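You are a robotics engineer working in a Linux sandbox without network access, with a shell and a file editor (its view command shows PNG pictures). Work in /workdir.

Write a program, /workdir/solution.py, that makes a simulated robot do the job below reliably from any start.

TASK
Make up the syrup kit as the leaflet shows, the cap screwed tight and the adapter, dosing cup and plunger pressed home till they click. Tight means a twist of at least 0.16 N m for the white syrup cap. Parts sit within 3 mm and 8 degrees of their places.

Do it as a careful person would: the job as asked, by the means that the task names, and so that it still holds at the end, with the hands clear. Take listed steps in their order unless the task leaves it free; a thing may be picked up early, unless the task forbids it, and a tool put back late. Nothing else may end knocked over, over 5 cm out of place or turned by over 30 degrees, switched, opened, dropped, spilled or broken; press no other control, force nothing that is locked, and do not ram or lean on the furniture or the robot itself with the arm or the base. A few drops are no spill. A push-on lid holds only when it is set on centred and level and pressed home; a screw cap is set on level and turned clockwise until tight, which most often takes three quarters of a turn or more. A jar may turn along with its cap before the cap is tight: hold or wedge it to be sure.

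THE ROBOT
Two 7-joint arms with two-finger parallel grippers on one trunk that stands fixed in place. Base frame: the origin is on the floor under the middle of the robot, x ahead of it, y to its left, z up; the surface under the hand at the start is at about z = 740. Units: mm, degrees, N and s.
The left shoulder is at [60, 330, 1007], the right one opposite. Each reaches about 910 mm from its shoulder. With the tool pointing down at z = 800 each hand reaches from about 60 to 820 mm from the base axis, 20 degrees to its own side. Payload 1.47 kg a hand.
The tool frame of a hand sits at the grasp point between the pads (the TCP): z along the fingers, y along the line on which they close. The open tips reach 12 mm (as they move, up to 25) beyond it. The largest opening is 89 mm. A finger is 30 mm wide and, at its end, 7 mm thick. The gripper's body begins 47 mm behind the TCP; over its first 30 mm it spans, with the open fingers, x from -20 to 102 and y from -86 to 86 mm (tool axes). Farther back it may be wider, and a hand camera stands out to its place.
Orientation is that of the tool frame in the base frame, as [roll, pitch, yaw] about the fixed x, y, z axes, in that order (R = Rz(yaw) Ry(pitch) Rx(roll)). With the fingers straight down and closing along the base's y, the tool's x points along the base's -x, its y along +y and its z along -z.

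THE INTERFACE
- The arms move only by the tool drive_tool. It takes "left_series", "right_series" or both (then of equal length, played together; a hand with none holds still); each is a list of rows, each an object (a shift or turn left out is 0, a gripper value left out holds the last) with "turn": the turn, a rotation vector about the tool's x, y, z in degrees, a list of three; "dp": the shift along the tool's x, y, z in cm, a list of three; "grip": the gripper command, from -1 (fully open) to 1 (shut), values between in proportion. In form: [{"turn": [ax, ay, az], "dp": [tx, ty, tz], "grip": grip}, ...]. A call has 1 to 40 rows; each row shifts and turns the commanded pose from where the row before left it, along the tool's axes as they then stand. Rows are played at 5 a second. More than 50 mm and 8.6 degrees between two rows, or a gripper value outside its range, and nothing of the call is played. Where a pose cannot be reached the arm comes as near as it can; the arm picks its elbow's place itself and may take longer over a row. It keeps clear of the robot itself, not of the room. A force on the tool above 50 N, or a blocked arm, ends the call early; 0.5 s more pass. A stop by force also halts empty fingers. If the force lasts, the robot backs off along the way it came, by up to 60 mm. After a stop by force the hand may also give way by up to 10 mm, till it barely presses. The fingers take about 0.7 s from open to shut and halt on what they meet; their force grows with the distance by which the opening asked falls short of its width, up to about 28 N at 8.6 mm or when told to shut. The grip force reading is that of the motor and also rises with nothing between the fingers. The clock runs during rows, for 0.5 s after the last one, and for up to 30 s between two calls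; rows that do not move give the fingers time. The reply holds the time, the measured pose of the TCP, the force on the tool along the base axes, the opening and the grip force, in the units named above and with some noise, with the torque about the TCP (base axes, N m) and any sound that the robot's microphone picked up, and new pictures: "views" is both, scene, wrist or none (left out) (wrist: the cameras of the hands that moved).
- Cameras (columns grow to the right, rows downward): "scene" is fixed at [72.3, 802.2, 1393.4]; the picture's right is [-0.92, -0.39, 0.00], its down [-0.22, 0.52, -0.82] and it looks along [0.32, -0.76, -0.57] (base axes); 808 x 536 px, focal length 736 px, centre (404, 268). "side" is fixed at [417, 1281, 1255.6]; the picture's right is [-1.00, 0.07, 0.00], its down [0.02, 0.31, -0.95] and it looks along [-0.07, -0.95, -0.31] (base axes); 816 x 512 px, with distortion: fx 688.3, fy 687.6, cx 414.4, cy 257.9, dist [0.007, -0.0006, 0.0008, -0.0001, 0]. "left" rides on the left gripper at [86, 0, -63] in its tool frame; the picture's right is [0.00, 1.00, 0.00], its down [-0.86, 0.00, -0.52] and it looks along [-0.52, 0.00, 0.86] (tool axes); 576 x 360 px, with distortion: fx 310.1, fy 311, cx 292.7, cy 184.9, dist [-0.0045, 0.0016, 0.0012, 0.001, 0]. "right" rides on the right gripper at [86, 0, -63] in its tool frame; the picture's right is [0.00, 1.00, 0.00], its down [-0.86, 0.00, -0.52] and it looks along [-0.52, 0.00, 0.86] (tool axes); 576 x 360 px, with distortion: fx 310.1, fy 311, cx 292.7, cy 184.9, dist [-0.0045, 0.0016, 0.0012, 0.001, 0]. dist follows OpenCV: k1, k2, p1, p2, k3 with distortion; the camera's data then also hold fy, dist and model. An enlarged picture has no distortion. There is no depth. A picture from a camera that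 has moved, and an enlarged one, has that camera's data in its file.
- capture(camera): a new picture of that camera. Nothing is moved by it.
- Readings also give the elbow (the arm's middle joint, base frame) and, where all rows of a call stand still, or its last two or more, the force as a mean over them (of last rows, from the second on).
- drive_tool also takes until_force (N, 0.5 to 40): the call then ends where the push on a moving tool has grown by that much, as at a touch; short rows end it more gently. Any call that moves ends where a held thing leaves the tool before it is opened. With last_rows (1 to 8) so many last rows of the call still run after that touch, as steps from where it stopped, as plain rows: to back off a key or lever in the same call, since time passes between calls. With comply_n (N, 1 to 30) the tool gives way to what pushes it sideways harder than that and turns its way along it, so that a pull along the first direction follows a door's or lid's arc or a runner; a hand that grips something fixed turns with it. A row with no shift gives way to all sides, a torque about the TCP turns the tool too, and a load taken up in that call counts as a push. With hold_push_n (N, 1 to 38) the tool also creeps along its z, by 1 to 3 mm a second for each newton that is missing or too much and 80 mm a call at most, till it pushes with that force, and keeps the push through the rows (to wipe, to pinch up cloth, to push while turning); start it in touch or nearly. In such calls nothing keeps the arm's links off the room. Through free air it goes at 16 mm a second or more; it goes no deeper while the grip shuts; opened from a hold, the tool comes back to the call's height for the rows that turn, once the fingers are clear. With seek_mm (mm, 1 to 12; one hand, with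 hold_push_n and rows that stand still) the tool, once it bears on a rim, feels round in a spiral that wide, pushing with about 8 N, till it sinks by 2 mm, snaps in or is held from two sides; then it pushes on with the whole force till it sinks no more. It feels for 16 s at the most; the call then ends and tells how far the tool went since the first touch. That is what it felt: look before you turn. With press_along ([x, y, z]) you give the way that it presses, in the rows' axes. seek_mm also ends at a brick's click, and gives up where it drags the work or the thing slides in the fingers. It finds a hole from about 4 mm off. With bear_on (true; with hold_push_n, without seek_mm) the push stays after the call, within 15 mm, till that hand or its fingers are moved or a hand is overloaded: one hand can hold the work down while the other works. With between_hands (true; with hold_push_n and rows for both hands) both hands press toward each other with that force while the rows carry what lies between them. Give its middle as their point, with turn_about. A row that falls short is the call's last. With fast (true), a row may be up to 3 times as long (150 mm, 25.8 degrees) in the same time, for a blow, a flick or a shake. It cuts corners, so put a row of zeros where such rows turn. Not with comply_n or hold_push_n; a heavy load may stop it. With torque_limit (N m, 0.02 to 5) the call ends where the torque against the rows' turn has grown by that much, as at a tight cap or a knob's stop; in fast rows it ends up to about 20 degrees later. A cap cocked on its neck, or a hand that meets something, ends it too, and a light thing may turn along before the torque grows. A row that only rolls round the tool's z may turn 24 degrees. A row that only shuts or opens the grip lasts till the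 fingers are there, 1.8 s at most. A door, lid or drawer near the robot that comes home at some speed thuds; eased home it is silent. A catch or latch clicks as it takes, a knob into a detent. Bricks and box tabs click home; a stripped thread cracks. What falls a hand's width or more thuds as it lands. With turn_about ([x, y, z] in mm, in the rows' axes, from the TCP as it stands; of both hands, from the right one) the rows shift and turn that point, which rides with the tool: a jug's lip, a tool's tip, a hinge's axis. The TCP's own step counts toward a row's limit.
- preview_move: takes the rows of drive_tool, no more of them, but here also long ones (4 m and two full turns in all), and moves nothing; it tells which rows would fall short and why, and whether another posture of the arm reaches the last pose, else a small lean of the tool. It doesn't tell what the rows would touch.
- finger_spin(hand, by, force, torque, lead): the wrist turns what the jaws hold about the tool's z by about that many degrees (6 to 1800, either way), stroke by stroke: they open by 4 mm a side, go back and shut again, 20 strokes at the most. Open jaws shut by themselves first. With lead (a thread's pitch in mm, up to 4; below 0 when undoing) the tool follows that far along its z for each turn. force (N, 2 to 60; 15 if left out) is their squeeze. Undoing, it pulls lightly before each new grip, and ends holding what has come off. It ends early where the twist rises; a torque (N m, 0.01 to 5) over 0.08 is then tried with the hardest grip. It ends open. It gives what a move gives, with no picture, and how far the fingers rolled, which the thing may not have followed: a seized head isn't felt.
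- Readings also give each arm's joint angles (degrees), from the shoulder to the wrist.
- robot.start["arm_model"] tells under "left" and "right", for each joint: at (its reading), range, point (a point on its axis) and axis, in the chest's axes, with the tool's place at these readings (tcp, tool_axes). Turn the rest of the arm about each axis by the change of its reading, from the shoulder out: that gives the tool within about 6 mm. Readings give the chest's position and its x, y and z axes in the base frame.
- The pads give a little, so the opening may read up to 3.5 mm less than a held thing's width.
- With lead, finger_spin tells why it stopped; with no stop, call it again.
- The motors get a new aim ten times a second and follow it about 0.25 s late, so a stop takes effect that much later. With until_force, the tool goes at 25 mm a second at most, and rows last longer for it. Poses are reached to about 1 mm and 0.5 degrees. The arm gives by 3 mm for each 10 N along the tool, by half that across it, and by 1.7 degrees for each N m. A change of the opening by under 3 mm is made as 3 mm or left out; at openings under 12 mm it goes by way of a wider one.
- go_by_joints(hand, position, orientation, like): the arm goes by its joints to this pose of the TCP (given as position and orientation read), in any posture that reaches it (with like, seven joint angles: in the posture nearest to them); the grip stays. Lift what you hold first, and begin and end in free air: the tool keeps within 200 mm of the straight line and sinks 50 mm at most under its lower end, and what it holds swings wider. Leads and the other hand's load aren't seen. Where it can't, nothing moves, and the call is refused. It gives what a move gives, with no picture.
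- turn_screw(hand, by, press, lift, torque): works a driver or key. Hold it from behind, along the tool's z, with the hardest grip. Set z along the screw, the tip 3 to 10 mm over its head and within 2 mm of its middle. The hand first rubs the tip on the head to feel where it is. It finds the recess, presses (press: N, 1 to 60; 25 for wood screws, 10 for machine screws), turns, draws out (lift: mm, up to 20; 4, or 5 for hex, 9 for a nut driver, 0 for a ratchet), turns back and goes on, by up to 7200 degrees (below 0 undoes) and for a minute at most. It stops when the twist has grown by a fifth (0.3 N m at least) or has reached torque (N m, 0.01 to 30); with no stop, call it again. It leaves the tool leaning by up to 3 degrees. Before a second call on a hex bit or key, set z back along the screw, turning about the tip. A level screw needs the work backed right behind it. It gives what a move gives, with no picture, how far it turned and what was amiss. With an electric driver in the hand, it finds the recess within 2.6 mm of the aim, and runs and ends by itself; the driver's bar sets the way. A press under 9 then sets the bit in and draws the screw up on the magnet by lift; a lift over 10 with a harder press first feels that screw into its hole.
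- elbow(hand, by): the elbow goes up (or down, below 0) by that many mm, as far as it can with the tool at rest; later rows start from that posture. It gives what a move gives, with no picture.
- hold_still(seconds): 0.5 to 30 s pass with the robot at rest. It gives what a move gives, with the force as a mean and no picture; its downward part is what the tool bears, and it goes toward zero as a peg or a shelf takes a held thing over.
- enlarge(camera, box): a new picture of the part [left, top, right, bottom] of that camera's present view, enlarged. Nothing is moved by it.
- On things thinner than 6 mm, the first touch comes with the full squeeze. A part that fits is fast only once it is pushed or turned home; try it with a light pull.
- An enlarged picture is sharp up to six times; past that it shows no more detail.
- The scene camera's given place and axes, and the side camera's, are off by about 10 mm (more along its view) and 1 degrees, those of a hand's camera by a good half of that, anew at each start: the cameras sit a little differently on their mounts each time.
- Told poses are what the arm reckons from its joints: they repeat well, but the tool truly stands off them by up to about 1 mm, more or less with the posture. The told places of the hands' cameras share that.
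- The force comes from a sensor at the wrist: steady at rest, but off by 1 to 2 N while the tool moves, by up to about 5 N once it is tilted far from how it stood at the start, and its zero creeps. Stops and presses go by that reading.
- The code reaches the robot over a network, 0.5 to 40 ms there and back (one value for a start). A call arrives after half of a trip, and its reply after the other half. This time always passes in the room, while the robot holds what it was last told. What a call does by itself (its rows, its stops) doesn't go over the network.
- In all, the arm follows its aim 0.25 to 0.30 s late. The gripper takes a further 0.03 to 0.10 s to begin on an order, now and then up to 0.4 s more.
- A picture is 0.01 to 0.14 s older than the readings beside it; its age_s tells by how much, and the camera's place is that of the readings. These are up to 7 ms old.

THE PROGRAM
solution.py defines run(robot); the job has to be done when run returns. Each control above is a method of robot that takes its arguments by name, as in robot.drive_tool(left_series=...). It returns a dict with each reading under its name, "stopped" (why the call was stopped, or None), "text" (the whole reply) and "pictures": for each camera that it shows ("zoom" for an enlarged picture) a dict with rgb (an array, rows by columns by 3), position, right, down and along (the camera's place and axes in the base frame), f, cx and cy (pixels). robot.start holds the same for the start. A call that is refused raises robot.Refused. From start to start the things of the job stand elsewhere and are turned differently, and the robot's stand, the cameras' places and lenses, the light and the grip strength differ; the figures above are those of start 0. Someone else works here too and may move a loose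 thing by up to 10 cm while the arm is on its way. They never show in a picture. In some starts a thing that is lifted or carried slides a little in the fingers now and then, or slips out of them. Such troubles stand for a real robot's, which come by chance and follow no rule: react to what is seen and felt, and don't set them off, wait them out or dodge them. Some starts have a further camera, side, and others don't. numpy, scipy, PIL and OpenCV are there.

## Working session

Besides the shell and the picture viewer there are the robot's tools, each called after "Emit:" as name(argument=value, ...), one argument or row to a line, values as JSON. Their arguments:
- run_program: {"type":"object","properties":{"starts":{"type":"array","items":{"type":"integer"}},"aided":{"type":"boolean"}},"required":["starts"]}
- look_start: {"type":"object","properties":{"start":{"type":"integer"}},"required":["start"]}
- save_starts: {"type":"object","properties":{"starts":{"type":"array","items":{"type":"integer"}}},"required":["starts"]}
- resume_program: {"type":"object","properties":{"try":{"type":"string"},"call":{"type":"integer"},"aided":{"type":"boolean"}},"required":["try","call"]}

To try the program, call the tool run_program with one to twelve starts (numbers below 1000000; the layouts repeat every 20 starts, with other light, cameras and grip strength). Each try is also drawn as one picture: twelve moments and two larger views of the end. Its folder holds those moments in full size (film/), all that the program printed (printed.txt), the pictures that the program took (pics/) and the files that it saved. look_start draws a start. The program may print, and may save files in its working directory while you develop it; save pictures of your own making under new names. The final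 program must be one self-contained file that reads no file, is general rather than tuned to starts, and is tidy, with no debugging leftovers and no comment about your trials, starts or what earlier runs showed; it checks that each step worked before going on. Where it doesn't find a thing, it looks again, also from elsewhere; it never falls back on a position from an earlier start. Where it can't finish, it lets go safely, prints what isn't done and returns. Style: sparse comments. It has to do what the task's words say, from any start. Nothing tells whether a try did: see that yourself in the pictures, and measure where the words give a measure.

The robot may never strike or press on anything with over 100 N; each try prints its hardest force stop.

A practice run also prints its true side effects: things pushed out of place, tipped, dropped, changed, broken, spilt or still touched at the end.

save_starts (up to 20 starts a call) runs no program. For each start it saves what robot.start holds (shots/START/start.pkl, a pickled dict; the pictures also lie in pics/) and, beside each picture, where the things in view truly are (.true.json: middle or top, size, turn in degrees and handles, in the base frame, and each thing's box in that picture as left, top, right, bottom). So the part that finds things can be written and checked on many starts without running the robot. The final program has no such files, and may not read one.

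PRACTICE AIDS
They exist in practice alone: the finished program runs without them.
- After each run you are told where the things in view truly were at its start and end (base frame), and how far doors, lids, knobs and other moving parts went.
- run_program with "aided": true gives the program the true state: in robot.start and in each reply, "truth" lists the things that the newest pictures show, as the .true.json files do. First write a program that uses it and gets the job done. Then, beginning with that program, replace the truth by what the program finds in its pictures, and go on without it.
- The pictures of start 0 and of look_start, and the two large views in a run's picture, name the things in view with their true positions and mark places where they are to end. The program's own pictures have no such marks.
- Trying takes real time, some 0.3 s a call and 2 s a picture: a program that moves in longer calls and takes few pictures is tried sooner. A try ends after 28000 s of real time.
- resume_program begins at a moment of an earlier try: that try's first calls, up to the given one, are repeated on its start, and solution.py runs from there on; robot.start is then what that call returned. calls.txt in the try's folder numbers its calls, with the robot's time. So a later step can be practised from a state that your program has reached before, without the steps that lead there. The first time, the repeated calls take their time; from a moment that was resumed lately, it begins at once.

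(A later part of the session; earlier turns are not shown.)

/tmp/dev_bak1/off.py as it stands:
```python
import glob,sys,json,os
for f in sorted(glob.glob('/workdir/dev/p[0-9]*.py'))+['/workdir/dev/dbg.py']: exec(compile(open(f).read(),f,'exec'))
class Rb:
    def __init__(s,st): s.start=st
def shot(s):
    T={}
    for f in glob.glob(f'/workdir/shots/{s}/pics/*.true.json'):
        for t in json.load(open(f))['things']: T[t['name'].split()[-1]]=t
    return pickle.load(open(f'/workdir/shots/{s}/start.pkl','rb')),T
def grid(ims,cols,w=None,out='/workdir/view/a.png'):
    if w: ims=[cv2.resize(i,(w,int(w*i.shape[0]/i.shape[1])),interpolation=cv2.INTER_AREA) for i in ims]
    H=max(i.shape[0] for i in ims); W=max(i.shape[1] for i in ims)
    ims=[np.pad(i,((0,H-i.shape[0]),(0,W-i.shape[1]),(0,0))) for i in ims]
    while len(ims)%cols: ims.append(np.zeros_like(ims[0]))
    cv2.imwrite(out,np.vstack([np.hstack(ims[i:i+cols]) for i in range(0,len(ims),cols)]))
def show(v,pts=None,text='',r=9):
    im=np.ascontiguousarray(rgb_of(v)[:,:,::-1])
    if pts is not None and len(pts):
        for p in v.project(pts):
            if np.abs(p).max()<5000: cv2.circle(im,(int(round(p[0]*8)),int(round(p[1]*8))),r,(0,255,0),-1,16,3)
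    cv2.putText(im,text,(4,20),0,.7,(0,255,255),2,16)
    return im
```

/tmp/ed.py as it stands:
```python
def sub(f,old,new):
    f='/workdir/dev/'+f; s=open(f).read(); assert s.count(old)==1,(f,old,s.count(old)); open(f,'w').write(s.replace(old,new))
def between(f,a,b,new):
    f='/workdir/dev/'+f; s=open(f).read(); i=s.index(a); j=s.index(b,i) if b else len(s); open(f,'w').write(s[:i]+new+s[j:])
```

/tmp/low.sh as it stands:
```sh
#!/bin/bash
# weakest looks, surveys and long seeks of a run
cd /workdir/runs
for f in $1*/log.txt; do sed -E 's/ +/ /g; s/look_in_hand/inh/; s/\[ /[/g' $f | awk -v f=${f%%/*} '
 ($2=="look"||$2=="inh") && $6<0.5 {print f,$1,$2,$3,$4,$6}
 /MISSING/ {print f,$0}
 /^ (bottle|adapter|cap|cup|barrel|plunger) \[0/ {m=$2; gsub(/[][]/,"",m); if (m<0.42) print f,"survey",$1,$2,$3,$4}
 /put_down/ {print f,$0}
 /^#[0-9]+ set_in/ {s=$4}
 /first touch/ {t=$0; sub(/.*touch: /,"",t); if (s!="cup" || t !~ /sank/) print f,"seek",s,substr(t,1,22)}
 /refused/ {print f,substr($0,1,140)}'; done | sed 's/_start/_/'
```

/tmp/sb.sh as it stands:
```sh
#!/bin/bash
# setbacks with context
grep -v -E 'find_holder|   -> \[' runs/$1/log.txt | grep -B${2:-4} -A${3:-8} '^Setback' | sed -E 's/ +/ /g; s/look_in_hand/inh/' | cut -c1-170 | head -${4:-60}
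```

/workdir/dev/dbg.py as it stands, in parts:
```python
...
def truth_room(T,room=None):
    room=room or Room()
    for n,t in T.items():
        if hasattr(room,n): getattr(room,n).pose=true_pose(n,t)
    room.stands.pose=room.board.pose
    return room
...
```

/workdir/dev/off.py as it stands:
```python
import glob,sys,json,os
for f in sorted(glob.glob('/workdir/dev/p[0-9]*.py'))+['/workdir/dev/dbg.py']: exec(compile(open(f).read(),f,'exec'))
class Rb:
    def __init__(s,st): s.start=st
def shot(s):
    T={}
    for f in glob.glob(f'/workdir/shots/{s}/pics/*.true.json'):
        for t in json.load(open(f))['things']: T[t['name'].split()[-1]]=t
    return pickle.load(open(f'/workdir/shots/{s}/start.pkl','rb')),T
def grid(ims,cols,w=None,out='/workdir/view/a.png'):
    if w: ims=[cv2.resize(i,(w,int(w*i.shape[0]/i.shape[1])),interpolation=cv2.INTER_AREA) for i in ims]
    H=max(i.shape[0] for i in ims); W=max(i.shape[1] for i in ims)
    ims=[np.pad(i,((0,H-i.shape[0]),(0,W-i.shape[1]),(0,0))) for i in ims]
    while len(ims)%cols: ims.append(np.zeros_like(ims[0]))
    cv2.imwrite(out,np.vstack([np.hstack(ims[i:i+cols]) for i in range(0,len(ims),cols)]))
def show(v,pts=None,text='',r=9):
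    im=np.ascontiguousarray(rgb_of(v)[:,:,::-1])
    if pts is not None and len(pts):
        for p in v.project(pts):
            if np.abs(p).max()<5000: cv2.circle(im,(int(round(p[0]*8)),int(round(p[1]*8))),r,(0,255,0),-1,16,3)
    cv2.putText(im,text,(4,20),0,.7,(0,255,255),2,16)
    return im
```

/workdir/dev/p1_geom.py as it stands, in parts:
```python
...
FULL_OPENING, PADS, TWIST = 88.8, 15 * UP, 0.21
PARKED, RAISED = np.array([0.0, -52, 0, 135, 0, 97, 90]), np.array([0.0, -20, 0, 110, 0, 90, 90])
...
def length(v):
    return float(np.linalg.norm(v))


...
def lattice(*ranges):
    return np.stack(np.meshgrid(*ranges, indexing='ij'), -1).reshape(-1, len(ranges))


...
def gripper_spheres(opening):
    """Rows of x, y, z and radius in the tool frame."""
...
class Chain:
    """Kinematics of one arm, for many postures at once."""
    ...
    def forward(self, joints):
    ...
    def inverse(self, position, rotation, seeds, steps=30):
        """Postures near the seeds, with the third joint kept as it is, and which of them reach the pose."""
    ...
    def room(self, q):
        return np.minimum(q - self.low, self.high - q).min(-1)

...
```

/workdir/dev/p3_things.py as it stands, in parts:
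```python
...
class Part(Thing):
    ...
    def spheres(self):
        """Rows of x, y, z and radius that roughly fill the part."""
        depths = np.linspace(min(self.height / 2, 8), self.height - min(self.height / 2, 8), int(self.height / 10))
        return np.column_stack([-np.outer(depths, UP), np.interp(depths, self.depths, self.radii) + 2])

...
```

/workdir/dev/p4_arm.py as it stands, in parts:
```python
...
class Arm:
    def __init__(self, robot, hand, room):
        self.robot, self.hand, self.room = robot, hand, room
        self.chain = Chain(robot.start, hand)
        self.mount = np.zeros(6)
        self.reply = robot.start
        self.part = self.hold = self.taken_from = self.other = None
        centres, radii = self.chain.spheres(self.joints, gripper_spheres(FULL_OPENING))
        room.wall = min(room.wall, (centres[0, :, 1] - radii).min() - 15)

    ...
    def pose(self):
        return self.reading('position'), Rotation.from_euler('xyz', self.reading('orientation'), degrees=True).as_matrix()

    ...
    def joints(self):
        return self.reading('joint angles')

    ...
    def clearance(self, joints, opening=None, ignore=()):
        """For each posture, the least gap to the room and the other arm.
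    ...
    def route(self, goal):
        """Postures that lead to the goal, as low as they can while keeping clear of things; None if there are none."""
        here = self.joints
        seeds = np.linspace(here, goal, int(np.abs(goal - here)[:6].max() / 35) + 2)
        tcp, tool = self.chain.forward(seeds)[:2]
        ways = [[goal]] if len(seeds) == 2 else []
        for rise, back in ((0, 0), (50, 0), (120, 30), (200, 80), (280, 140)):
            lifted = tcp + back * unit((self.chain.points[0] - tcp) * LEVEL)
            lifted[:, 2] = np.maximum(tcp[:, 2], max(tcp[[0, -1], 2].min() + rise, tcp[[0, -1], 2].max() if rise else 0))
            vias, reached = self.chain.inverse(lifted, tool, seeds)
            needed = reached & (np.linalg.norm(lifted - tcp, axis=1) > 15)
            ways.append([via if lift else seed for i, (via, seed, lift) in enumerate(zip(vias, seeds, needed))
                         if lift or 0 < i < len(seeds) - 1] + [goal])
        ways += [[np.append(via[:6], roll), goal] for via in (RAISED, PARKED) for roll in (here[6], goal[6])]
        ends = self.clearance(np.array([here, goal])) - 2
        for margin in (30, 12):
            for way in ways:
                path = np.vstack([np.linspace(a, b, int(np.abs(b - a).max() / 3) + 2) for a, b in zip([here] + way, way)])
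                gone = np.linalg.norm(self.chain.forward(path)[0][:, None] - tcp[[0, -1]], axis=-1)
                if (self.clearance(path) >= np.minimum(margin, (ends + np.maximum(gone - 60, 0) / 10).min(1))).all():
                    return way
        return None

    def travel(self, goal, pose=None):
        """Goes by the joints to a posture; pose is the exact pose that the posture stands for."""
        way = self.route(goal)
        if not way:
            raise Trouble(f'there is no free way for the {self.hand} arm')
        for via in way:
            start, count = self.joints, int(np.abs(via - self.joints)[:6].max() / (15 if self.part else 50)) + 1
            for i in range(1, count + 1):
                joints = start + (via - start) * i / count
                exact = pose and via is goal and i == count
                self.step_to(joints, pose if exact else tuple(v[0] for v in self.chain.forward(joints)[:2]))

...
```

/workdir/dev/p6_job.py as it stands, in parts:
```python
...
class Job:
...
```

Emit:
run_program(
  starts=[102,105,108,109,110,113,114,118,1020,2021,3023,4027],
)

```text
start 102: the program ran to its end; ended at 833 s after 692 calls; force stops 0; side effects: none; picture: runs/039_start102/film.png
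truly, at the start (base frame, mm): beige kit holder middle [584.0, -128.0, 766.0], turned -91.0 degrees; brown syrup bottle middle [685.0, -202.0, 795.0], turned 12.0 degrees; oral syringe barrel middle [612.0, -344.0, 758.0], turned 126.0 degrees; teal neck adapter middle [621.0, 143.0, 754.0], turned -53.0 degrees; white syrup cap middle [455.0, -39.0, 758.0], turned -70.0 degrees; clear dosing cup middle [611.0, -415.0, 759.0], turned 85.0 degrees; purple plunger middle [509.0, -301.0, 788.0], turned -91.0 degrees; syrup work board middle [554.0, -127.0, 757.0], turned -91.0 degrees
truly, at the end (base frame, mm): beige kit holder middle [587.0, -128.0, 766.0], turned -92.0 degrees; brown syrup bottle middle [588.0, -106.0, 799.0], turned 0.0 degrees; oral syringe barrel middle [586.0, -161.0, 790.0], turned -125.0 degrees; teal neck adapter middle [588.0, -106.0, 841.0], turned -50.0 degrees; white syrup cap middle [588.0, -106.0, 841.0], turned 94.0 degrees; clear dosing cup middle [588.0, -106.0, 842.0], turned 132.0 degrees; purple plunger middle [586.0, -161.0, 803.0], turned -76.0 degrees
Setback: the adapter has moved
Setback: the cap slipped out of the fingers
The kit is made up.

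start 105: the program ran to its end; ended at 700 s after 536 calls; force stops 0; side effects: none; picture: runs/039_start105/film.png
truly, at the start (base frame, mm): beige kit holder middle [512.0, 21.0, 766.0], turned -91.0 degrees; brown syrup bottle middle [521.0, -98.0, 795.0], turned -177.0 degrees; oral syringe barrel middle [387.0, -147.0, 758.0], turned -34.0 degrees; teal neck adapter middle [655.0, -2.0, 746.0], turned -109.0 degrees; white syrup cap middle [451.0, 115.0, 758.0], turned -93.0 degrees; clear dosing cup middle [385.0, -41.0, 759.0], turned 33.0 degrees; purple plunger middle [439.0, -153.0, 788.0], turned -91.0 degrees; syrup work board middle [482.0, 21.0, 757.0], turned -91.0 degrees
truly, at the end (base frame, mm): beige kit holder middle [516.0, 19.0, 766.0], turned -93.0 degrees; brown syrup bottle middle [518.0, 40.0, 799.0], turned 148.0 degrees; oral syringe barrel middle [515.0, -15.0, 790.0], turned -126.0 degrees; teal neck adapter middle [518.0, 40.0, 841.0], turned 171.0 degrees; white syrup cap middle [518.0, 40.0, 841.0], turned 35.0 degrees; clear dosing cup middle [518.0, 40.0, 842.0], turned 47.0 degrees; purple plunger middle [515.0, -15.0, 803.0], turned -90.0 degrees
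The kit is made up.

start 108: the program ran to its end; ended at 733 s after 570 calls; force stops 0; side effects: none; picture: runs/039_start108/film.png
truly, at the start (base frame, mm): beige kit holder middle [465.0, 126.0, 766.0], turned -91.0 degrees; brown syrup bottle middle [457.0, 6.0, 795.0], turned 152.0 degrees; oral syringe barrel middle [627.0, 144.0, 750.0], turned -21.0 degrees; teal neck adapter middle [429.0, 420.0, 754.0], turned -100.0 degrees; white syrup cap middle [549.0, 408.0, 758.0], turned -21.0 degrees; clear dosing cup middle [311.0, -39.0, 759.0], turned -127.0 degrees; purple plunger middle [391.0, -48.0, 788.0], turned -91.0 degrees; syrup work board middle [435.0, 127.0, 757.0], turned -91.0 degrees; syrup leaflet middle [744.0, 25.0, 873.0], turned -92.0 degrees
truly, at the end (base frame, mm): beige kit holder middle [468.0, 124.0, 766.0], turned -94.0 degrees; brown syrup bottle middle [470.0, 146.0, 799.0], turned 68.0 degrees; oral syringe barrel middle [465.0, 91.0, 790.0], turned -18.0 degrees; teal neck adapter middle [470.0, 146.0, 841.0], turned 107.0 degrees; white syrup cap middle [470.0, 146.0, 841.0], turned 21.0 degrees; clear dosing cup middle [470.0, 146.0, 842.0], turned -128.0 degrees; purple plunger middle [465.0, 91.0, 803.0], turned -85.0 degrees; syrup work board middle [435.0, 126.0, 757.0], turned -91.0 degrees
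The kit is made up.

start 109: the program ran to its end; ended at 0 s after 0 calls; force stops 0; side effects: none; picture: runs/039_start109/film.png
truly, at the start (base frame, mm): beige kit holder middle [511.0, -20.0, 766.0], turned -89.0 degrees; brown syrup bottle middle [605.0, 101.0, 795.0], turned 51.0 degrees; oral syringe barrel middle [455.0, -4.0, 758.0], turned -1.0 degrees; teal neck adapter middle [508.0, 157.0, 754.0], turned 47.0 degrees; white syrup cap middle [342.0, -22.0, 758.0], turned 38.0 degrees; clear dosing cup middle [404.0, -267.0, 759.0], turned 30.0 degrees; purple plunger middle [444.0, -196.0, 788.0], turned -89.0 degrees; syrup work board middle [481.0, -20.0, 757.0], turned -89.0 degrees; syrup leaflet middle [826.0, -58.0, 873.0], turned -84.0 degrees
truly, at the end (base frame, mm): beige kit holder middle [511.0, -20.0, 766.0], turned -89.0 degrees; brown syrup bottle middle [605.0, 101.0, 795.0], turned 51.0 degrees; oral syringe barrel middle [455.0, -4.0, 758.0], turned -1.0 degrees; teal neck adapter middle [508.0, 157.0, 754.0], turned 47.0 degrees; white syrup cap middle [342.0, -22.0, 758.0], turned 38.0 degrees; clear dosing cup middle [404.0, -267.0, 759.0], turned 30.0 degrees; purple plunger middle [444.0, -196.0, 788.0], turned -89.0 degrees; syrup work board middle [481.0, -20.0, 757.0], turned -89.0 degrees; syrup leaflet middle [826.0, -58.0, 873.0], turned -84.0 degrees
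Setback: there is no free way for the right arm
Setback: there is no free way for the right arm
Setback: there is no free way for the right arm
Setback: there is no free way for the right arm
Setback: there is no free way for the right arm
Setback: there is no free way for the right arm
Setback: there is no free way for the right arm
Setback: there is no free way for the right arm
Setback: there is no free way for the right arm
Setback: there is no free way for the right arm
Setback: there is no free way for the right arm
Setback: there is no free way for the right arm
Setback: there is no free way for the right arm
Setback: there is no free way for the right arm
Setback: there is no free way for the right arm
Setback: there is no free way for the right arm
Setback: there is no free way for the right arm
Not done: bottle, adapter, cap, cup, barrel, plunger

start 110: the program ran to its end; ended at 676 s after 530 calls; force stops 0; side effects: none; picture: runs/039_start110/film.png
truly, at the start (base frame, mm): beige kit holder middle [419.0, -191.0, 766.0], turned -94.0 degrees; brown syrup bottle middle [282.0, -110.0, 795.0], turned 127.0 degrees; oral syringe barrel middle [514.0, -176.0, 758.0], turned -167.0 degrees; teal neck adapter middle [447.0, -274.0, 754.0], turned 85.0 degrees; white syrup cap middle [490.0, 86.0, 758.0], turned 55.0 degrees; clear dosing cup middle [517.0, -369.0, 759.0], turned 178.0 degrees; purple plunger middle [336.0, -360.0, 788.0], turned -94.0 degrees; syrup leaflet middle [724.0, -120.0, 873.0], turned -102.0 degrees; syrup work board middle [389.0, -189.0, 757.0], turned -94.0 degrees
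truly, at the end (base frame, mm): beige kit holder middle [423.0, -188.0, 766.0], turned -96.0 degrees; brown syrup bottle middle [426.0, -166.0, 799.0], turned 85.0 degrees; oral syringe barrel middle [420.0, -223.0, 790.0], turned 164.0 degrees; teal neck adapter middle [426.0, -166.0, 841.0], turned 171.0 degrees; white syrup cap middle [426.0, -166.0, 841.0], turned -152.0 degrees; clear dosing cup middle [426.0, -166.0, 842.0], turned -156.0 degrees; purple plunger middle [420.0, -223.0, 803.0], turned -79.0 degrees; syrup work board middle [389.0, -189.0, 757.0], turned -94.0 degrees
The kit is made up.

start 113: the program ran to its end; ended at 682 s after 528 calls; force stops 0; side effects: none; picture: runs/039_start113/film.png
truly, at the start (base frame, mm): beige kit holder middle [485.0, -5.0, 766.0], turned -88.0 degrees; brown syrup bottle middle [511.0, 245.0, 795.0], turned -70.0 degrees; oral syringe barrel middle [475.0, 193.0, 758.0], turned 93.0 degrees; teal neck adapter middle [359.0, 113.0, 754.0], turned 152.0 degrees; white syrup cap middle [595.0, 154.0, 758.0], turned -168.0 degrees; clear dosing cup middle [573.0, -319.0, 759.0], turned -178.0 degrees; purple plunger middle [419.0, -182.0, 788.0], turned -88.0 degrees; syrup work board middle [455.0, -6.0, 757.0], turned -88.0 degrees; syrup leaflet middle [764.0, 23.0, 873.0], turned -93.0 degrees
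truly, at the end (base frame, mm): beige kit holder middle [487.0, -7.0, 766.0], turned -89.0 degrees; brown syrup bottle middle [488.0, 15.0, 799.0], turned -105.0 degrees; oral syringe barrel middle [488.0, -40.0, 790.0], turned 134.0 degrees; teal neck adapter middle [488.0, 15.0, 841.0], turned 133.0 degrees; white syrup cap middle [488.0, 15.0, 841.0], turned -12.0 degrees; clear dosing cup middle [488.0, 15.0, 842.0], turned -132.0 degrees; purple plunger middle [488.0, -40.0, 803.0], turned -74.0 degrees
The kit is made up.

start 114: the program ran to its end; ended at 819 s after 651 calls; force stops 0; side effects: none; picture: runs/039_start114/film.png
truly, at the start (base frame, mm): beige kit holder middle [521.0, 116.0, 766.0], turned -87.0 degrees; brown syrup bottle middle [362.0, 126.0, 795.0], turned 58.0 degrees; oral syringe barrel middle [582.0, 72.0, 758.0], turned -146.0 degrees; teal neck adapter middle [584.0, 272.0, 754.0], turned -51.0 degrees; white syrup cap middle [471.0, 256.0, 758.0], turned 115.0 degrees; clear dosing cup middle [452.0, 152.0, 759.0], turned 76.0 degrees; purple plunger middle [459.0, -62.0, 788.0], turned -87.0 degrees; syrup work board middle [491.0, 114.0, 757.0], turned -87.0 degrees
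truly, at the end (base frame, mm): beige kit holder middle [506.0, 113.0, 766.0], turned -89.0 degrees; brown syrup bottle middle [506.0, 135.0, 799.0], turned -136.0 degrees; oral syringe barrel middle [507.0, 80.0, 790.0], turned 114.0 degrees; teal neck adapter middle [506.0, 135.0, 841.0], turned 82.0 degrees; white syrup cap middle [506.0, 135.0, 841.0], turned 93.0 degrees; clear dosing cup middle [506.0, 135.0, 842.0], turned 51.0 degrees; purple plunger middle [507.0, 80.0, 803.0], turned -72.0 degrees
Setback: the barrel does not sit in its place
The kit is made up.

start 118: the program ran to its end; ended at 802 s after 633 calls; force stops 0; side effects: none; picture: runs/039_start118/film.png
truly, at the start (base frame, mm): beige kit holder middle [466.0, 175.0, 766.0], turned -87.0 degrees; brown syrup bottle middle [389.0, 287.0, 795.0], turned 174.0 degrees; oral syringe barrel middle [544.0, 49.0, 758.0], turned 150.0 degrees; teal neck adapter middle [592.0, 216.0, 750.0], turned 5.0 degrees; white syrup cap middle [575.0, 169.0, 758.0], turned -15.0 degrees; clear dosing cup middle [445.0, 73.0, 759.0], turned -10.0 degrees; purple plunger middle [406.0, -3.0, 788.0], turned -87.0 degrees; syrup work board middle [436.0, 174.0, 757.0], turned -87.0 degrees; syrup leaflet middle [742.0, 28.0, 873.0], turned -87.0 degrees
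truly, at the end (base frame, mm): beige kit holder middle [471.0, 184.0, 766.0], turned -94.0 degrees; brown syrup bottle middle [473.0, 206.0, 799.0], turned 80.0 degrees; oral syringe barrel middle [469.0, 150.0, 790.0], turned -168.0 degrees; teal neck adapter middle [473.0, 206.0, 841.0], turned 60.0 degrees; white syrup cap middle [473.0, 206.0, 841.0], turned 120.0 degrees; clear dosing cup middle [473.0, 206.0, 842.0], turned -37.0 degrees; purple plunger middle [469.0, 150.0, 803.0], turned -71.0 degrees; syrup work board middle [436.0, 174.0, 757.0], turned -87.0 degrees
The kit is made up.

start 1020: the program ran to its end; ended at 793 s after 647 calls; force stops 0; side effects: none; picture: runs/039_start1020/film.png
truly, at the start (base frame, mm): beige kit holder middle [421.0, 50.0, 766.0], turned -89.0 degrees; brown syrup bottle middle [322.0, 169.0, 795.0], turned 101.0 degrees; oral syringe barrel middle [283.0, 34.0, 758.0], turned -140.0 degrees; teal neck adapter middle [507.0, 226.0, 754.0], turned 49.0 degrees; white syrup cap middle [401.0, 362.0, 758.0], turned -125.0 degrees; clear dosing cup middle [551.0, -127.0, 756.0], turned 5.0 degrees; purple plunger middle [353.0, -126.0, 788.0], turned -89.0 degrees; syrup work board middle [391.0, 50.0, 757.0], turned -89.0 degrees; syrup leaflet middle [709.0, 1.0, 873.0], turned -88.0 degrees
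truly, at the end (base frame, mm): beige kit holder middle [422.0, 46.0, 766.0], turned -91.0 degrees; brown syrup bottle middle [423.0, 68.0, 799.0], turned 68.0 degrees; oral syringe barrel middle [421.0, 12.0, 790.0], turned -164.0 degrees; teal neck adapter middle [423.0, 68.0, 841.0], turned 3.0 degrees; white syrup cap middle [423.0, 68.0, 841.0], turned 2.0 degrees; clear dosing cup middle [423.0, 68.0, 842.0], turned -102.0 degrees; purple plunger middle [421.0, 12.0, 803.0], turned -75.0 degrees
Setback: the adapter has moved
The kit is made up.

start 2021: the program ran to its end; ended at 755 s after 590 calls; force stops 0; side effects: none; picture: runs/039_start2021/film.png
truly, at the start (base frame, mm): beige kit holder middle [411.0, -91.0, 766.0], turned -86.0 degrees; brown syrup bottle middle [504.0, -94.0, 795.0], turned -26.0 degrees; oral syringe barrel middle [528.0, 41.0, 755.0], turned 41.0 degrees; teal neck adapter middle [432.0, -178.0, 754.0], turned -78.0 degrees; white syrup cap middle [332.0, -109.0, 758.0], turned 62.0 degrees; clear dosing cup middle [486.0, -347.0, 759.0], turned -117.0 degrees; purple plunger middle [354.0, -270.0, 788.0], turned -86.0 degrees; syrup leaflet middle [673.0, -6.0, 873.0], turned -89.0 degrees; syrup work board middle [381.0, -93.0, 757.0], turned -86.0 degrees
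truly, at the end (base frame, mm): beige kit holder middle [408.0, -88.0, 766.0], turned -92.0 degrees; brown syrup bottle middle [410.0, -65.0, 799.0], turned -151.0 degrees; oral syringe barrel middle [407.0, -121.0, 790.0], turned -78.0 degrees; teal neck adapter middle [410.0, -65.0, 841.0], turned 128.0 degrees; white syrup cap middle [410.0, -65.0, 841.0], turned 171.0 degrees; clear dosing cup middle [410.0, -65.0, 842.0], turned -91.0 degrees; purple plunger middle [407.0, -121.0, 803.0], turned -71.0 degrees; syrup work board middle [381.0, -93.0, 757.0], turned -86.0 degrees
The kit is made up.

start 3023: the program ran to its end; ended at 771 s after 610 calls; force stops 0; side effects: none; picture: runs/039_start3023/film.png
truly, at the start (base frame, mm): beige kit holder middle [571.0, -65.0, 766.0], turned -88.0 degrees; brown syrup bottle middle [533.0, 48.0, 795.0], turned 178.0 degrees; oral syringe barrel middle [695.0, -94.0, 755.0], turned 44.0 degrees; teal neck adapter middle [594.0, 214.0, 754.0], turned 43.0 degrees; white syrup cap middle [508.0, 129.0, 758.0], turned 146.0 degrees; clear dosing cup middle [597.0, -283.0, 759.0], turned -39.0 degrees; purple plunger middle [507.0, -243.0, 788.0], turned -88.0 degrees; syrup work board middle [541.0, -67.0, 757.0], turned -88.0 degrees
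truly, at the end (base frame, mm): beige kit holder middle [574.0, -68.0, 766.0], turned -90.0 degrees; brown syrup bottle middle [574.0, -46.0, 799.0], turned 152.0 degrees; oral syringe barrel middle [573.0, -103.0, 790.0], turned -165.0 degrees; teal neck adapter middle [574.0, -45.0, 841.0], turned 2.0 degrees; white syrup cap middle [574.0, -45.0, 841.0], turned -50.0 degrees; clear dosing cup middle [574.0, -45.0, 842.0], turned -11.0 degrees; purple plunger middle [572.0, -103.0, 803.0], turned -73.0 degrees
The kit is made up.

start 4027: the program ran to its end; ended at 747 s after 556 calls; force stops 0; side effects: none; picture: runs/039_start4027/film.png
truly, at the start (base frame, mm): beige kit holder middle [408.0, 171.0, 766.0], turned -89.0 degrees; brown syrup bottle middle [261.0, 404.0, 795.0], turned 171.0 degrees; oral syringe barrel middle [487.0, 84.0, 758.0], turned -166.0 degrees; teal neck adapter middle [288.0, 328.0, 754.0], turned -2.0 degrees; white syrup cap middle [243.0, 160.0, 758.0], turned -74.0 degrees; clear dosing cup middle [450.0, -149.0, 759.0], turned 34.0 degrees; purple plunger middle [342.0, -6.0, 788.0], turned -89.0 degrees; syrup leaflet middle [727.0, 43.0, 873.0], turned -109.0 degrees; syrup work board middle [378.0, 170.0, 757.0], turned -89.0 degrees
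truly, at the end (base frame, mm): beige kit holder middle [412.0, 168.0, 766.0], turned -90.0 degrees; brown syrup bottle middle [413.0, 189.0, 799.0], turned 126.0 degrees; oral syringe barrel middle [411.0, 134.0, 790.0], turned -111.0 degrees; teal neck adapter middle [413.0, 189.0, 841.0], turned -36.0 degrees; white syrup cap middle [413.0, 189.0, 841.0], turned 130.0 degrees; clear dosing cup middle [413.0, 189.0, 842.0], turned 63.0 degrees; purple plunger middle [411.0, 135.0, 803.0], turned -74.0 degrees; syrup work board middle [378.0, 170.0, 757.0], turned -89.0 degrees
The kit is made up.
```

Emit:
save_starts(
  starts=[109,200,201,202,203,204,205,206,207,208,209,210,211,212,213,214,215,216,217,218],
)

```text
shots/109: start.pkl, pics/000_scene.true.json, pics/000_right.true.json, pics/000_left.true.json, pics/000_side.true.json
shots/200: start.pkl, pics/000_scene.true.json, pics/000_right.true.json, pics/000_left.true.json, pics/000_side.true.json
shots/201: start.pkl, pics/000_scene.true.json, pics/000_right.true.json, pics/000_left.true.json, pics/000_side.true.json
shots/202: start.pkl, pics/000_scene.true.json, pics/000_right.true.json, pics/000_left.true.json, pics/000_side.true.json
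shots/203: start.pkl, pics/000_scene.true.json, pics/000_right.true.json, pics/000_left.true.json, pics/000_side.true.json
shots/204: start.pkl, pics/000_scene.true.json, pics/000_right.true.json, pics/000_left.true.json, pics/000_side.true.json
shots/205: start.pkl, pics/000_scene.true.json, pics/000_right.true.json, pics/000_left.true.json, pics/000_side.true.json
shots/206: start.pkl, pics/000_scene.true.json, pics/000_right.true.json, pics/000_left.true.json, pics/000_side.true.json
shots/207: start.pkl, pics/000_scene.true.json, pics/000_right.true.json, pics/000_left.true.json, pics/000_side.true.json
shots/208: start.pkl, pics/000_scene.true.json, pics/000_right.true.json, pics/000_left.true.json, pics/000_side.true.json
shots/209: start.pkl, pics/000_scene.true.json, pics/000_right.true.json, pics/000_left.true.json, pics/000_side.true.json
shots/210: start.pkl, pics/000_scene.true.json, pics/000_right.true.json, pics/000_left.true.json, pics/000_side.true.json
shots/211: start.pkl, pics/000_scene.true.json, pics/000_right.true.json, pics/000_left.true.json, pics/000_side.true.json
shots/212: start.pkl, pics/000_scene.true.json, pics/000_right.true.json, pics/000_left.true.json, pics/000_side.true.json
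shots/213: start.pkl, pics/000_scene.true.json, pics/000_right.true.json, pics/000_left.true.json, pics/000_side.true.json
shots/214: start.pkl, pics/000_scene.true.json, pics/000_right.true.json, pics/000_left.true.json, pics/000_side.true.json
shots/215: start.pkl, pics/000_scene.true.json, pics/000_right.true.json, pics/000_left.true.json, pics/000_side.true.json
shots/216: start.pkl, pics/000_scene.true.json, pics/000_right.true.json, pics/000_left.true.json, pics/000_side.true.json
shots/217: start.pkl, pics/000_scene.true.json, pics/000_right.true.json, pics/000_left.true.json, pics/000_side.true.json
shots/218: start.pkl, pics/000_scene.true.json, pics/000_right.true.json, pics/000_left.true.json, pics/000_side.true.json
```

```bash
cd /workdir; ls shots | tr '\n' ' '; cat /tmp/park.py; /tmp/sb.sh 039_start114 12 8 40; /tmp/low.sh 039 | grep -v put_down
```

```text
0 1 10 109 11 12 13 14 15 16 17 18 19 2 200 201 202 203 204 205 206 207 208 209 210 211 212 213 214 215 216 217 218 3 4 5 6 7 8 9 exec(open('/workdir/dev/off.py').read())
for s in range(20):
    st,T=shot(s); job=Job(Rb(st)); o=[]
    for a in sorted(job.arms,key=lambda a:-abs(a.pose[0][1])):
        g=PARKED
        try:
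            w=a.route(g); path=np.vstack([np.linspace(p,q,20) for p,q in zip([a.joints]+w,w)])
            tr=truth_room(T); r0=a.room; tr.wall=r0.wall; a.room=tr; c=a.clearance(path); a.room=r0
            o.append('%s ok%d %.0f/%.0f z%.0f'%(a.hand[0],len(w),c.min(),c[0],a.pose[0][2]))
        except Trouble: o.append(a.hand[0]+' NONE')
        st=dict(a.reply); st[a.hand+'_joint angles']=g; a.reply=a.other.reply=st
    print(s,*o,end=' | ')
 l drive t 608.3 [390.0, 100.8, 781.0] F [0.1, -0.3, 0.8] Tz -0.01 w 14.8 stop 14 (left): FORCE
 #471 look l barrel sup 0.63 [0.67 0.7 ] moved [ 0.12 5.25 -0.8 ] 2.0 at [355.11 112.79 762.3 ] 85.9
#471 pick_up barrel 
 #482 look r barrel sup 0.66 [0.76 0.74] moved [-0.41 -1.05 -0.96] 0.9 at [354.7 111.74 761.34] 85.0
 #489 inh r barrel sup 0.92 [0.86 0.92] moved [ 0.28 -0.23 -0.15] 1.0 at [354.48 111.42 761.31] 84.0
#491 set_in right barrel
 #506 look r holder sup 0.71 [0.58 0.85] moved [ 0.85 -0.49 -1.17] 0.0 at [515.1 107.27 783.46] 0.1
 #508 inh r barrel sup 0.99 [0.94 0.99] moved [ 0.12 -0.62 -0.6 ] 1.7 at [514.38 74.51 912.42] 1.7
 r drive t 665.3 [501.0, 56.1, 833.0] F [0.5, 1.0, 0.4] Tz -0.02 w 14.8 stop 9 (right): FORCE
 r drive t 666.5 [501.2, 56.2, 831.9] F [0.6, 0.7, 0.1] Tz -0.02 w 14.8 stop 4 (right): FORCE
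 r drive t 675.1 [491.9, 64.2, 811.0] F [-4.7, -2.5, 9.9] Tz -0.01 w 14.8 the right tool went since the first touch: [-8.9, 7.9, -0.2]
 #524 look r barrel sup 0.71 [0.88 0.96] moved [-10.86 6. -1.91] 0.5 at [506.3 79.27 828.24] 0.5
Setback: the barrel does not sit in its place
#524 free_hands
#586 survey 29 views
 barrel [0.53] [0.53 0.42 0.28 0.2 ] [508.38 79.24 826.64] 0 KIT
 plunger [0.67] [0.67] [460.57 -63.55 830.18] 0 
#586 pick_up plunger 
 #598 look l plunger sup 0.74 [0.92 0.87] moved [-0.07 1.48 -0.56] 0.3 at [460.49 -62.07 829.62] 0.3
 #605 inh l plunger sup 0.93 [0.91 0.93] moved [-0.16 -0.09 0.73] 0.1 at [460.35 -61.99 829.4 ] 0.1
#607 set_in left plunger
039_102 #200 inh l adapter 0.30
039_1020 #193 inh l adapter 0.10
039_1020 seek barrel [-2.7, -2.0, -21.4] st
039_108 survey barrel [0.31] [0.31 0.28
039_108 #426 look l barrel 0.41
039_110 seek cup [-1.7, 0.3, -0.2]
039_110 #424 look r barrel 0.48
039_110 #455 inh r barrel 0.44
039_114 seek barrel [-8.9, 7.9, -0.2]
039_118 #488 look l barrel 0.49
039_118 #533 inh l barrel 0.48
039_118 seek barrel [-0.1, 8.2, -0.1]
039_118 #556 look l barrel 0.48
039_2021 #447 look r barrel 0.47
039_2021 #503 inh r barrel 0.49
039_2021 seek barrel [-8.5, 5.3, -0.1]
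039_2021 #527 look r barrel 0.41
039_3023 survey barrel [0.37] [0.37 0.37
039_4027 seek adapter [-1.0, 0.6, -0.4]
```

```bash
cd /workdir; cat > /tmp/park.py <<'EOF'
exec(open('/workdir/dev/off.py').read())
S=sorted(int(s) for s in os.listdir('/workdir/shots'))
for s in (map(int,sys.argv[1:]) if sys.argv[1:] else S):
    st,T=shot(s); job=Job(Rb(st)); o=[]; j=[a.joints for a in job.arms]; p=[a.pose[0] for a in job.arms]
    for a in sorted(job.arms,key=lambda a:-abs(a.pose[0][1])):
        g=PARKED; w=a.route(g)
        if w:
            path=np.vstack([np.linspace(p,q,20) for p,q in zip([a.joints]+w,w)])
            tr=truth_room(T); r0=a.room; tr.wall=r0.wall; a.room=tr; c=a.clearance(path); a.room=r0
            o.append('%s ok%d %.0f/%.0f'%(a.hand[0],len(w),c.min(),c[0]))
        else: o.append(a.hand[0]+' NONE %.0f'%a.clearance(a.joints)[0])
        st=dict(a.reply); st[a.hand+'_joint angles']=g; a.reply=a.other.reply=st
    print(s,*o,*[x.round().astype(int) for x in p+j],job.room.wall.round())
EOF
python3 /tmp/park.py | sed -E 's/ +/ /g; s/\[ /[/g'
```

```text
Traceback (most recent call last):
  File "/tmp/park.py", line 13, in <module>
    print(s,*o,*[x.round().astype(int) for x in p+j],job.room.wall.round())
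                                                     ^^^^^^^^^^^^^^^^^^^
AttributeError: 'float' object has no attribute 'round'
```

View /workdir/shots/109/pics/000_side.png

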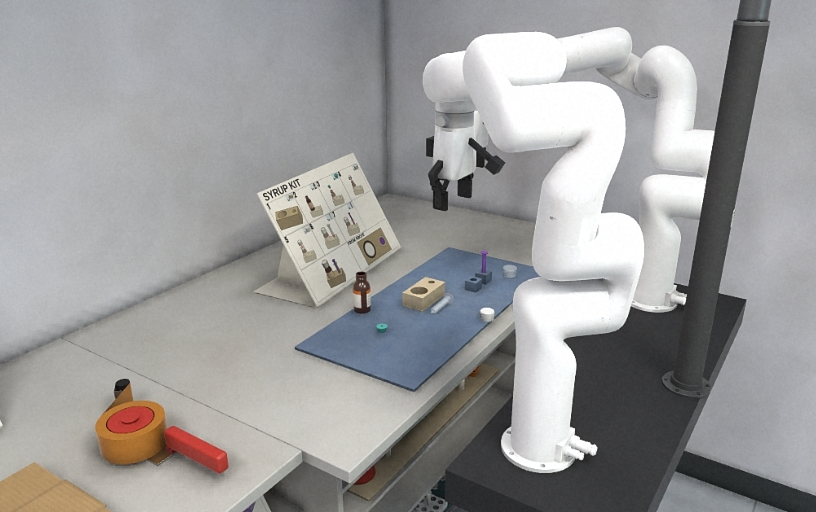

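```bash
cd /workdir; sed -i 's/job.room.wall.round()/round(job.room.wall)/' /tmp/park.py; python3 /tmp/park.py | sed -E 's/ +/ /g; s/\[ /[/g'
```

```text
0 l ok2 55/55 r ok2 55/55 [402 229 1044] [389 -45 1052] [54 -28 -30 127 -14 78 -150] [37 -9 4 112 1 76 -140] -545
1 r ok3 3/3 l ok2 55/55 [384 78 1104] [381 -262 1085] [47 -13 -8 108 -2 85 -140] [74 -44 -40 123 -27 93 -139] -620
2 r ok2 15/15 l ok2 55/55 [458 68 1018] [449 -475 1104] [28 0 6 109 0 72 -147] [-69 -17 41 107 11 86 150] -579
3 r ok5 3/3 l ok2 55/55 [382 87 1082] [389 -250 1110] [49 -15 -11 113 -3 81 -140] [76 -40 -41 117 -25 95 -140] -605
4 r ok2 3/3 l ok2 55/55 [479 105 1013] [437 -258 1107] [24 0 4 110 0 71 -152] [92 -43 -53 110 -33 98 -137] -610
5 r ok2 3/3 l ok2 55/55 [443 133 1056] [360 -157 1091] [57 -11 -27 112 -5 77 -149] [64 -29 -25 121 -12 86 -137] -548
6 r ok2 3/3 l ok2 55/55 [463 3 1099] [424 -326 1029] [25 9 15 85 -2 87 -139] [64 -38 -48 127 -28 82 -153] -608
7 l ok3 55/55 r ok2 55/55 [465 426 1087] [389 -47 1049] [-81 -24 54 109 20 86 149] [37 -9 4 113 1 76 -140] -545
8 l ok3 55/55 r ok2 55/55 [379 266 1098] [457 -77 1039] [83 -49 -43 120 -32 99 -134] [27 -2 5 107 0 75 -148] -545
9 r ok5 3/3 l ok2 55/55 [382 87 1095] [393 -245 1109] [38 -14 -1 111 0 83 -143] [77 -39 -41 117 -25 94 -139] -602
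10 r ok2 55/55 l ok2 55/55 [461 35 1044] [379 -376 1066] [26 4 10 100 -1 76 -143] [-57 -40 34 128 21 87 149] -545
11 l ok2 55/55 r ok2 3/3 [399 543 1063] [414 -261 1091] [-31 -15 -1 117 0 78 148] [88 -46 -50 116 -34 97 -135] -625
12 l ok3 55/55 r ok4 31/32 [470 254 1014] [371 -126 1090] [86 -31 -62 120 -28 77 -146] [60 -22 -21 117 -8 84 -139] -545
13 l ok2 55/55 r ok2 45/55 [395 240 1109] [446 -123 1015] [60 -31 -32 117 -16 90 -148] [41 -8 -12 117 -2 70 -150] -545
14 l ok2 55/55 r ok2 45/55 [374 273 1089] [446 -123 1017] [64 -42 -36 124 -23 92 -144] [41 -8 -12 117 -2 71 -150] -545
15 l ok2 55/55 r ok4 3/3 [422 190 1057] [352 -172 1095] [39 -18 -15 120 -5 78 -154] [56 -30 -20 122 -10 87 -141] -548
16 r ok2 3/3 l ok2 55/55 [371 125 1072] [417 -201 1039] [61 -23 -22 120 -8 81 -138] [81 -32 -48 123 -24 80 -138] -578
17 r ok2 3/3 l ok2 55/55 [448 114 1031] [454 -274 1009] [27 -7 2 114 0 73 -151] [85 -39 -61 124 -34 80 -143] -614
18 l ok2 55/55 r ok2 38/55 [457 330 1029] [445 -126 1031] [-56 -25 47 122 18 76 164] [46 -9 -17 115 -3 73 -150] -545
19 l ok2 55/55 r ok2 32/55 [349 178 1109] [377 -105 1066] [52 -30 -17 120 -9 89 -143] [47 -18 -10 119 -3 79 -142] -545
109 r NONE 3 l ok2 55/55 [385 70 1055] [542 -286 1013] [46 -12 -7 116 -2 77 -140] [106 -29 -85 106 -30 78 -152] -572
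200 l ok2 55/55 r ok2 37/55 [296 654 1014] [382 -86 1106] [-34 -16 -18 125 -5 70 130] [47 -14 -8 109 -2 85 -141] -545
201 r ok3 3/3 l ok2 55/55 [508 94 1040] [370 -278 1106] [6 6 23 98 -2 76 -150] [74 -47 -39 121 -28 98 -139] -629
202 r ok3 3/3 l ok2 55/55 [462 8 1018] [355 -296 1106] [25 8 15 100 -2 73 -140] [74 -52 -38 123 -30 101 -138] -645
203 r ok2 16/16 l ok2 55/55 [449 114 1031] [494 -271 1004] [27 -7 2 114 0 73 -151] [76 -17 -62 118 -16 70 -159] -545
204 r ok2 3/3 l ok2 55/55 [489 107 1021] [400 -233 1093] [21 1 6 107 0 72 -152] [78 -37 -43 118 -24 91 -139] -595
205 r ok2 3/3 l ok2 55/55 [376 108 1083] [489 -300 1013] [52 -18 -14 116 -4 82 -141] [74 -21 -61 118 -19 73 -160] -551
206 r ok2 55/55 l ok2 55/55 [462 22 1077] [418 -352 1072] [26 6 12 92 -1 82 -142] [-63 -36 43 121 24 87 153] -545
207 l ok3 55/55 r ok2 55/55 [366 350 1088] [459 -59 1030] [75 -60 -42 124 -37 104 -140] [29 1 5 106 0 74 -146] -545
208 l ok2 55/55 r ok2 55/55 [404 350 1057] [391 -30 1064] [-62 -40 42 126 26 86 151] [37 -6 5 108 0 78 -138] -545
209 r ok2 3/3 l ok2 55/55 [446 122 1054] [422 -191 1008] [53 -9 -23 111 -3 77 -149] [81 -29 -50 127 -23 74 -139] -569
210 r ok3 3/3 l ok2 55/55 [463 -13 1035] [360 -292 1098] [31 10 10 94 -2 77 -138] [74 -51 -38 124 -29 99 -138] -641
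211 r ok2 3/3 l ok2 55/55 [388 56 1109] [457 -312 1039] [46 -9 -5 104 -1 86 -139] [65 -28 -51 120 -22 79 -158] -574
212 l ok2 55/55 r ok2 3/3 [421 190 1071] [357 -160 1101] [38 -18 -15 118 -5 80 -155] [64 -30 -25 119 -12 88 -138] -550
213 l ok2 55/55 r ok2 32/32 [337 619 1085] [372 -123 1077] [-55 -15 8 113 2 82 132] [61 -22 -22 119 -8 82 -138] -545
214 l ok3 55/55 r ok2 55/55 [398 236 1047] [389 -47 1090] [74 -38 -44 127 -26 84 -140] [37 -9 3 106 0 82 -140] -545
215 r ok2 3/3 l ok2 55/55 [442 135 1004] [440 -235 1019] [52 -10 -23 120 -4 68 -150] [63 -23 -42 125 -16 74 -152] -545
216 l ok2 55/55 r ok2 55/55 [437 151 1054] [443 -133 1026] [40 -12 -13 115 -3 77 -152] [54 -10 -25 117 -4 72 -149] -545
217 r ok2 55/55 l ok2 55/55 [451 104 1026] [445 -372 1086] [28 -5 2 113 0 72 -150] [-62 -26 43 115 18 85 157] -545
218 l ok2 55/55 r ok2 55/55 [358 292 1109] [461 -42 1011] [70 -48 -36 122 -27 99 -141] [27 3 9 106 0 71 -144] -545
```

```bash
cd /workdir; cat > /tmp/e12.py <<'EOF'
exec(open('/tmp/ed.py').read())
sub('p4_arm.py','''        ends = self.clearance(np.array([here, goal])) - 2
        for margin in (30, 12):
            for way in ways:
                path =''','''        shares = lattice(*[[0.5, 0, 1]] * 3)[:, [0, 1, 2, 1, 1, 1, 0]]
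        detours = [[here + share * (goal - here), goal] for share in shares]
        ends = self.clearance(np.array([here, goal])) - 2
        for margin, choices in (30, ways), (12, ways + detours):
            for way in choices:
                path =''')
EOF
cp dev/p4_arm.py /tmp/p4_old.py; python3 /tmp/e12.py
cat > /tmp/park2.py <<'EOF'
exec(open('/workdir/dev/off.py').read())
from multiprocessing import Pool
S=sorted(int(s) for s in os.listdir('/workdir/shots')); SH={s:shot(s) for s in S}
def one(k):
    rng=np.random.default_rng(k); st,T=SH[S[k%len(S)]]; st=dict(st)
    for h in('left','right'):
        c=Chain(st,h); q=np.array(SH[rng.choice(S)][0][h+'_joint angles'] if k%3==0 else st[h+'_joint angles'],float); p,R=c.forward(q)[:2]
        p=p[0]+rng.uniform(-1,1,3)*[90,70,30]; q[2]+=rng.uniform(-25,25); q,ok=c.inverse(p,R[0],q)
        if not ok[0]: return None
        st[h+'_joint angles']=q[0]; st[h+'_position']=p
    if length(st['left_position']-st['right_position'])<230: return None
    job=Job(Rb(st)); o=[]; good=True
    for a in sorted(job.arms,key=lambda a:-abs(a.pose[0][1])):
        w=a.route(PARKED)
        if w:
            path=np.vstack([np.linspace(p,q,20) for p,q in zip([a.joints]+w,w)])
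            tr=truth_room(T); r0=a.room; tr.wall=-2000; a.room=tr; c=a.clearance(path); a.room=r0
            if c.min()<min(c[0]-3,20): good=False; o.append('%s close %.0f/%.0f'%(a.hand[0],c.min(),c[0]))
        else: good=False; o.append('%s NONE %.0f %s %s'%(a.hand[0],a.clearance(a.joints)[0],a.joints.round(),a.pose[0].round()))
        st=dict(a.reply); st[a.hand+'_joint angles']=PARKED; a.reply=a.other.reply=st
    return good,k,o
if __name__=='__main__':
    with Pool(2) as P: R=[r for r in P.map(one,range(int(sys.argv[1]))) if r]
    print(len(R),sum(not r[0] for r in R)); [print(r[1:]) for r in R if not r[0]][:0]
EOF
python3 /tmp/park.py 109; time python3 /tmp/park2.py 600 | sed -E 's/ +/ /g' | head -30
```

```text
109 r NONE 3 l ok2 55/55 [ 385   70 1055] [ 542 -286 1013] [  46  -12   -7  116   -2   77 -140] [ 106  -29  -85  106  -30   78 -152] -572
355 12
(65, ['r NONE 3 [ 104. -37. -66. 106. -33. 91. -137.] [ 480. -219. 1080.]'])
(92, ['r NONE 3 [ 117. -46. -46. 125. -32. 91. -100.] [ 288. -76. 1062.]'])
(99, ['r NONE 3 [ 106. -33. -87. 103. -33. 80. -154.] [ 554. -315. 1017.]'])
(136, ['r NONE 11 [ 91. -22. -62. 109. -19. 82. -146.] [ 477. -200. 1066.]'])
(140, ['r NONE 12 [ 116. -20. -99. 103. -21. 75. -159.] [ 561. -277. 1011.]'])
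(270, ['r NONE 3 [ 111. -56. -41. 126. -33. 100. -101.] [ 293. -137. 1083.]'])
(340, ['r NONE 7 [ 136. -36. -108. 80. -34. 87. -154.] [ 627. -274. 1035.]'])
(380, ['r NONE 9 [ 118. -20. -107. 99. -20. 75. -165.] [ 577. -321. 1015.]'])
(446, ['r NONE 3 [ 106. -54. -69. 108. -50. 95. -137.] [ 512. -294. 1029.]'])
(460, ['r NONE 9 [ 122. -25. -101. 104. -25. 73. -152.] [ 564. -242. 991.]'])
(569, ['r NONE 3 [ 108. -43. -63. 99. -39. 101. -135.] [ 481. -243. 1115.]'])
(580, ['r NONE 3 [ 121. -39. -100. 89. -38. 84. -158.] [ 613. -348. 1012.]'])
real	0m27.567s
user	0m48.758s
sys	0m1.635s
```

```bash
cd /workdir; cat > /tmp/park3.py <<'EOF'
exec(open('/workdir/dev/off.py').read())
st,T=shot(109); job=Job(Rb(st)); a=job.arms[1]; here=a.joints
def rep(path):
    c,r=a.chain.spheres(path,gripper_spheres(FULL_OPENING)); w=(c[...,1]-r)
    print(' clear',a.clearance(path).round(),'\n y',w.min(1).round(),w.argmin(1),'\n tcp y',a.chain.forward(path)[0][:,1].round())
rep(np.linspace(here,PARKED,12))
p,R=a.chain.forward(here)[:2]; q=here.copy(); path=[]
for s in np.linspace(1,0,9):
    q[2]=here[2]*s; q,ok=a.chain.inverse(p[0],R[0],q); q=q[0]; path.append(q.copy()); print(q.round(),ok)
rep(np.array(path)); rep(np.linspace(here,path[-1],12)); print(a.chain.forward(np.linspace(here,path[-1],5))[0])
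print(open('/tmp/wd2.py').read()[:600])
EOF
python3 /tmp/park3.py
```

```text
 clear [  3. -13. -25. -33. -36. -33. -25. -10.  11.  39.  55.  55.] 
 y [-557. -573. -585. -593. -596. -594. -585. -570. -549. -521. -488. -450.] [7 7 7 7 7 7 7 7 7 7 7 7] 
 tcp y [-285. -298. -310. -320. -329. -336. -341. -343. -342. -339. -335. -330.]
[ 106.  -29.  -85.  106.  -30.   78. -152.] [ True]
[ 113.  -55.  -75.  104.  -52.   94. -137.] [ True]
[ 121.  -74.  -64.  102.  -68.  111. -129.] [ True]
[ 130.  -88.  -53.  101.  -80.  125. -125.] [ True]
[ 139.  -98.  -43.  100.  -90.  138. -124.] [ True]
[ 149. -105.  -32.  101. -101.  149. -125.] [ True]
[ 158. -110.  -21.  102. -114.  158. -130.] [ True]
[ 169. -113.  -11.  104. -133.  167. -140.] [False]
[ 175. -116.    0.  110.  180.  174. -175.] [False]
 clear [  3. -50. -70. -53. -19.  13.  25.  21.  17.] 
 y [-557. -611. -630. -614. -580. -547. -511. -468. -459.] [  7   4   4   4   4   5   5   5 108] 
 tcp y [-285. -285. -285. -285. -285. -285. -285. -285. -372.]
 clear [  3.  -2. -12. -22. -23. -15.   1.  23.   8.  24.  33.  17.] 
 y [-557. -563. -572. -582. -583. -575. -560. -539. -564. -548. -497. -459.] [  7   7   4   4   4   4   4  24  67  67 108 108] 
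 tcp y [-285. -146.  -71.  -82. -170. -302. -431. -517. -540. -506. -440. -372.]
[[ 542.15 -285.37 1013.34]
 [ 220.17  -70.95 1216.97]
 [ 156.95 -369.27 1441.16]
 [ 453.44 -536.02 1285.87]
 [ 534.59 -371.57 1013.34]]
exec(open('/tmp/sv1.py').read().split("if __name__=='__main__':\n    R=")[0])
ims=[]
for a in sys.argv[1:]:
    pat,k=a.split(':'); n,key,ds=rounds(pat)[int(k)]
    for d in ds:
        room,parts=setup(d); v=cooked(d['wide']); im=show(v,None,n[:3]+n[9:]+d['hand'][0])
        for j,q in enumerate(v.project(room.spots(v))): cv2.circle(im,q.astype(int).tolist(),2,(0,0,255),-1); cv2.putText(im,str(j),(q+4).astype(int).tolist(),0,.45,(0,255,0),1)
        ims.append(im)
grid(ims,3)
```

```bash
cd /workdir; cat > /tmp/e13.py <<'EOF'
exec(open('/tmp/ed.py').read())
sub('p4_arm.py','''        shares = lattice(*[[0.5, 0, 1]] * 3)[:, [0, 1, 2, 1, 1, 1, 0]]
        detours = [[here + share * (goal - here), goal] for share in shares]
''','')
sub('p4_arm.py','''(12, ways + detours)''','''(12, ways), (12, self.detours(goal))''')
sub('p4_arm.py','''    def travel(self, goal, pose=None):''','''    def detours(self, goal):
        """Ways to the goal through one random posture that has the hand high and pointing down, the shortest first."""
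        ends = np.array([self.joints, goal])
        vias = np.linspace(*ends, 900) + self.chance.normal(size=(900, 7)) * [30, 25, 30, 20, 20, 15, 0]
        tcp, tool = self.chain.forward(vias)[:2]
        vias = vias[(self.chain.room(vias) > 6) & (tcp[:, 2] > 1050) & (tool[:, 2, 2] < -0.7)]
        vias = vias[self.clearance(vias) > 25]
        for i in np.argsort(np.linalg.norm(vias[:, None] - ends, axis=-1).sum(1))[:80]:
            yield [vias[i], goal]

    def travel(self, goal, pose=None):''')
sub('p4_arm.py','''        self.mount = np.zeros(6)
''','''        self.mount, self.chance = np.zeros(6), np.random.default_rng(0)
''')
EOF
python3 /tmp/e13.py; python3 /tmp/park.py 109; time python3 /tmp/park2.py 1500 | sed -E 's/ +/ /g' | head -30
```

```text
109 r ok2 2/3 l ok2 55/55 [ 385   70 1055] [ 542 -286 1013] [  46  -12   -7  116   -2   77 -140] [ 106  -29  -85  106  -30   78 -152] -572
893 0
real	1m1.331s
user	1m56.163s
sys	0m2.107s
```

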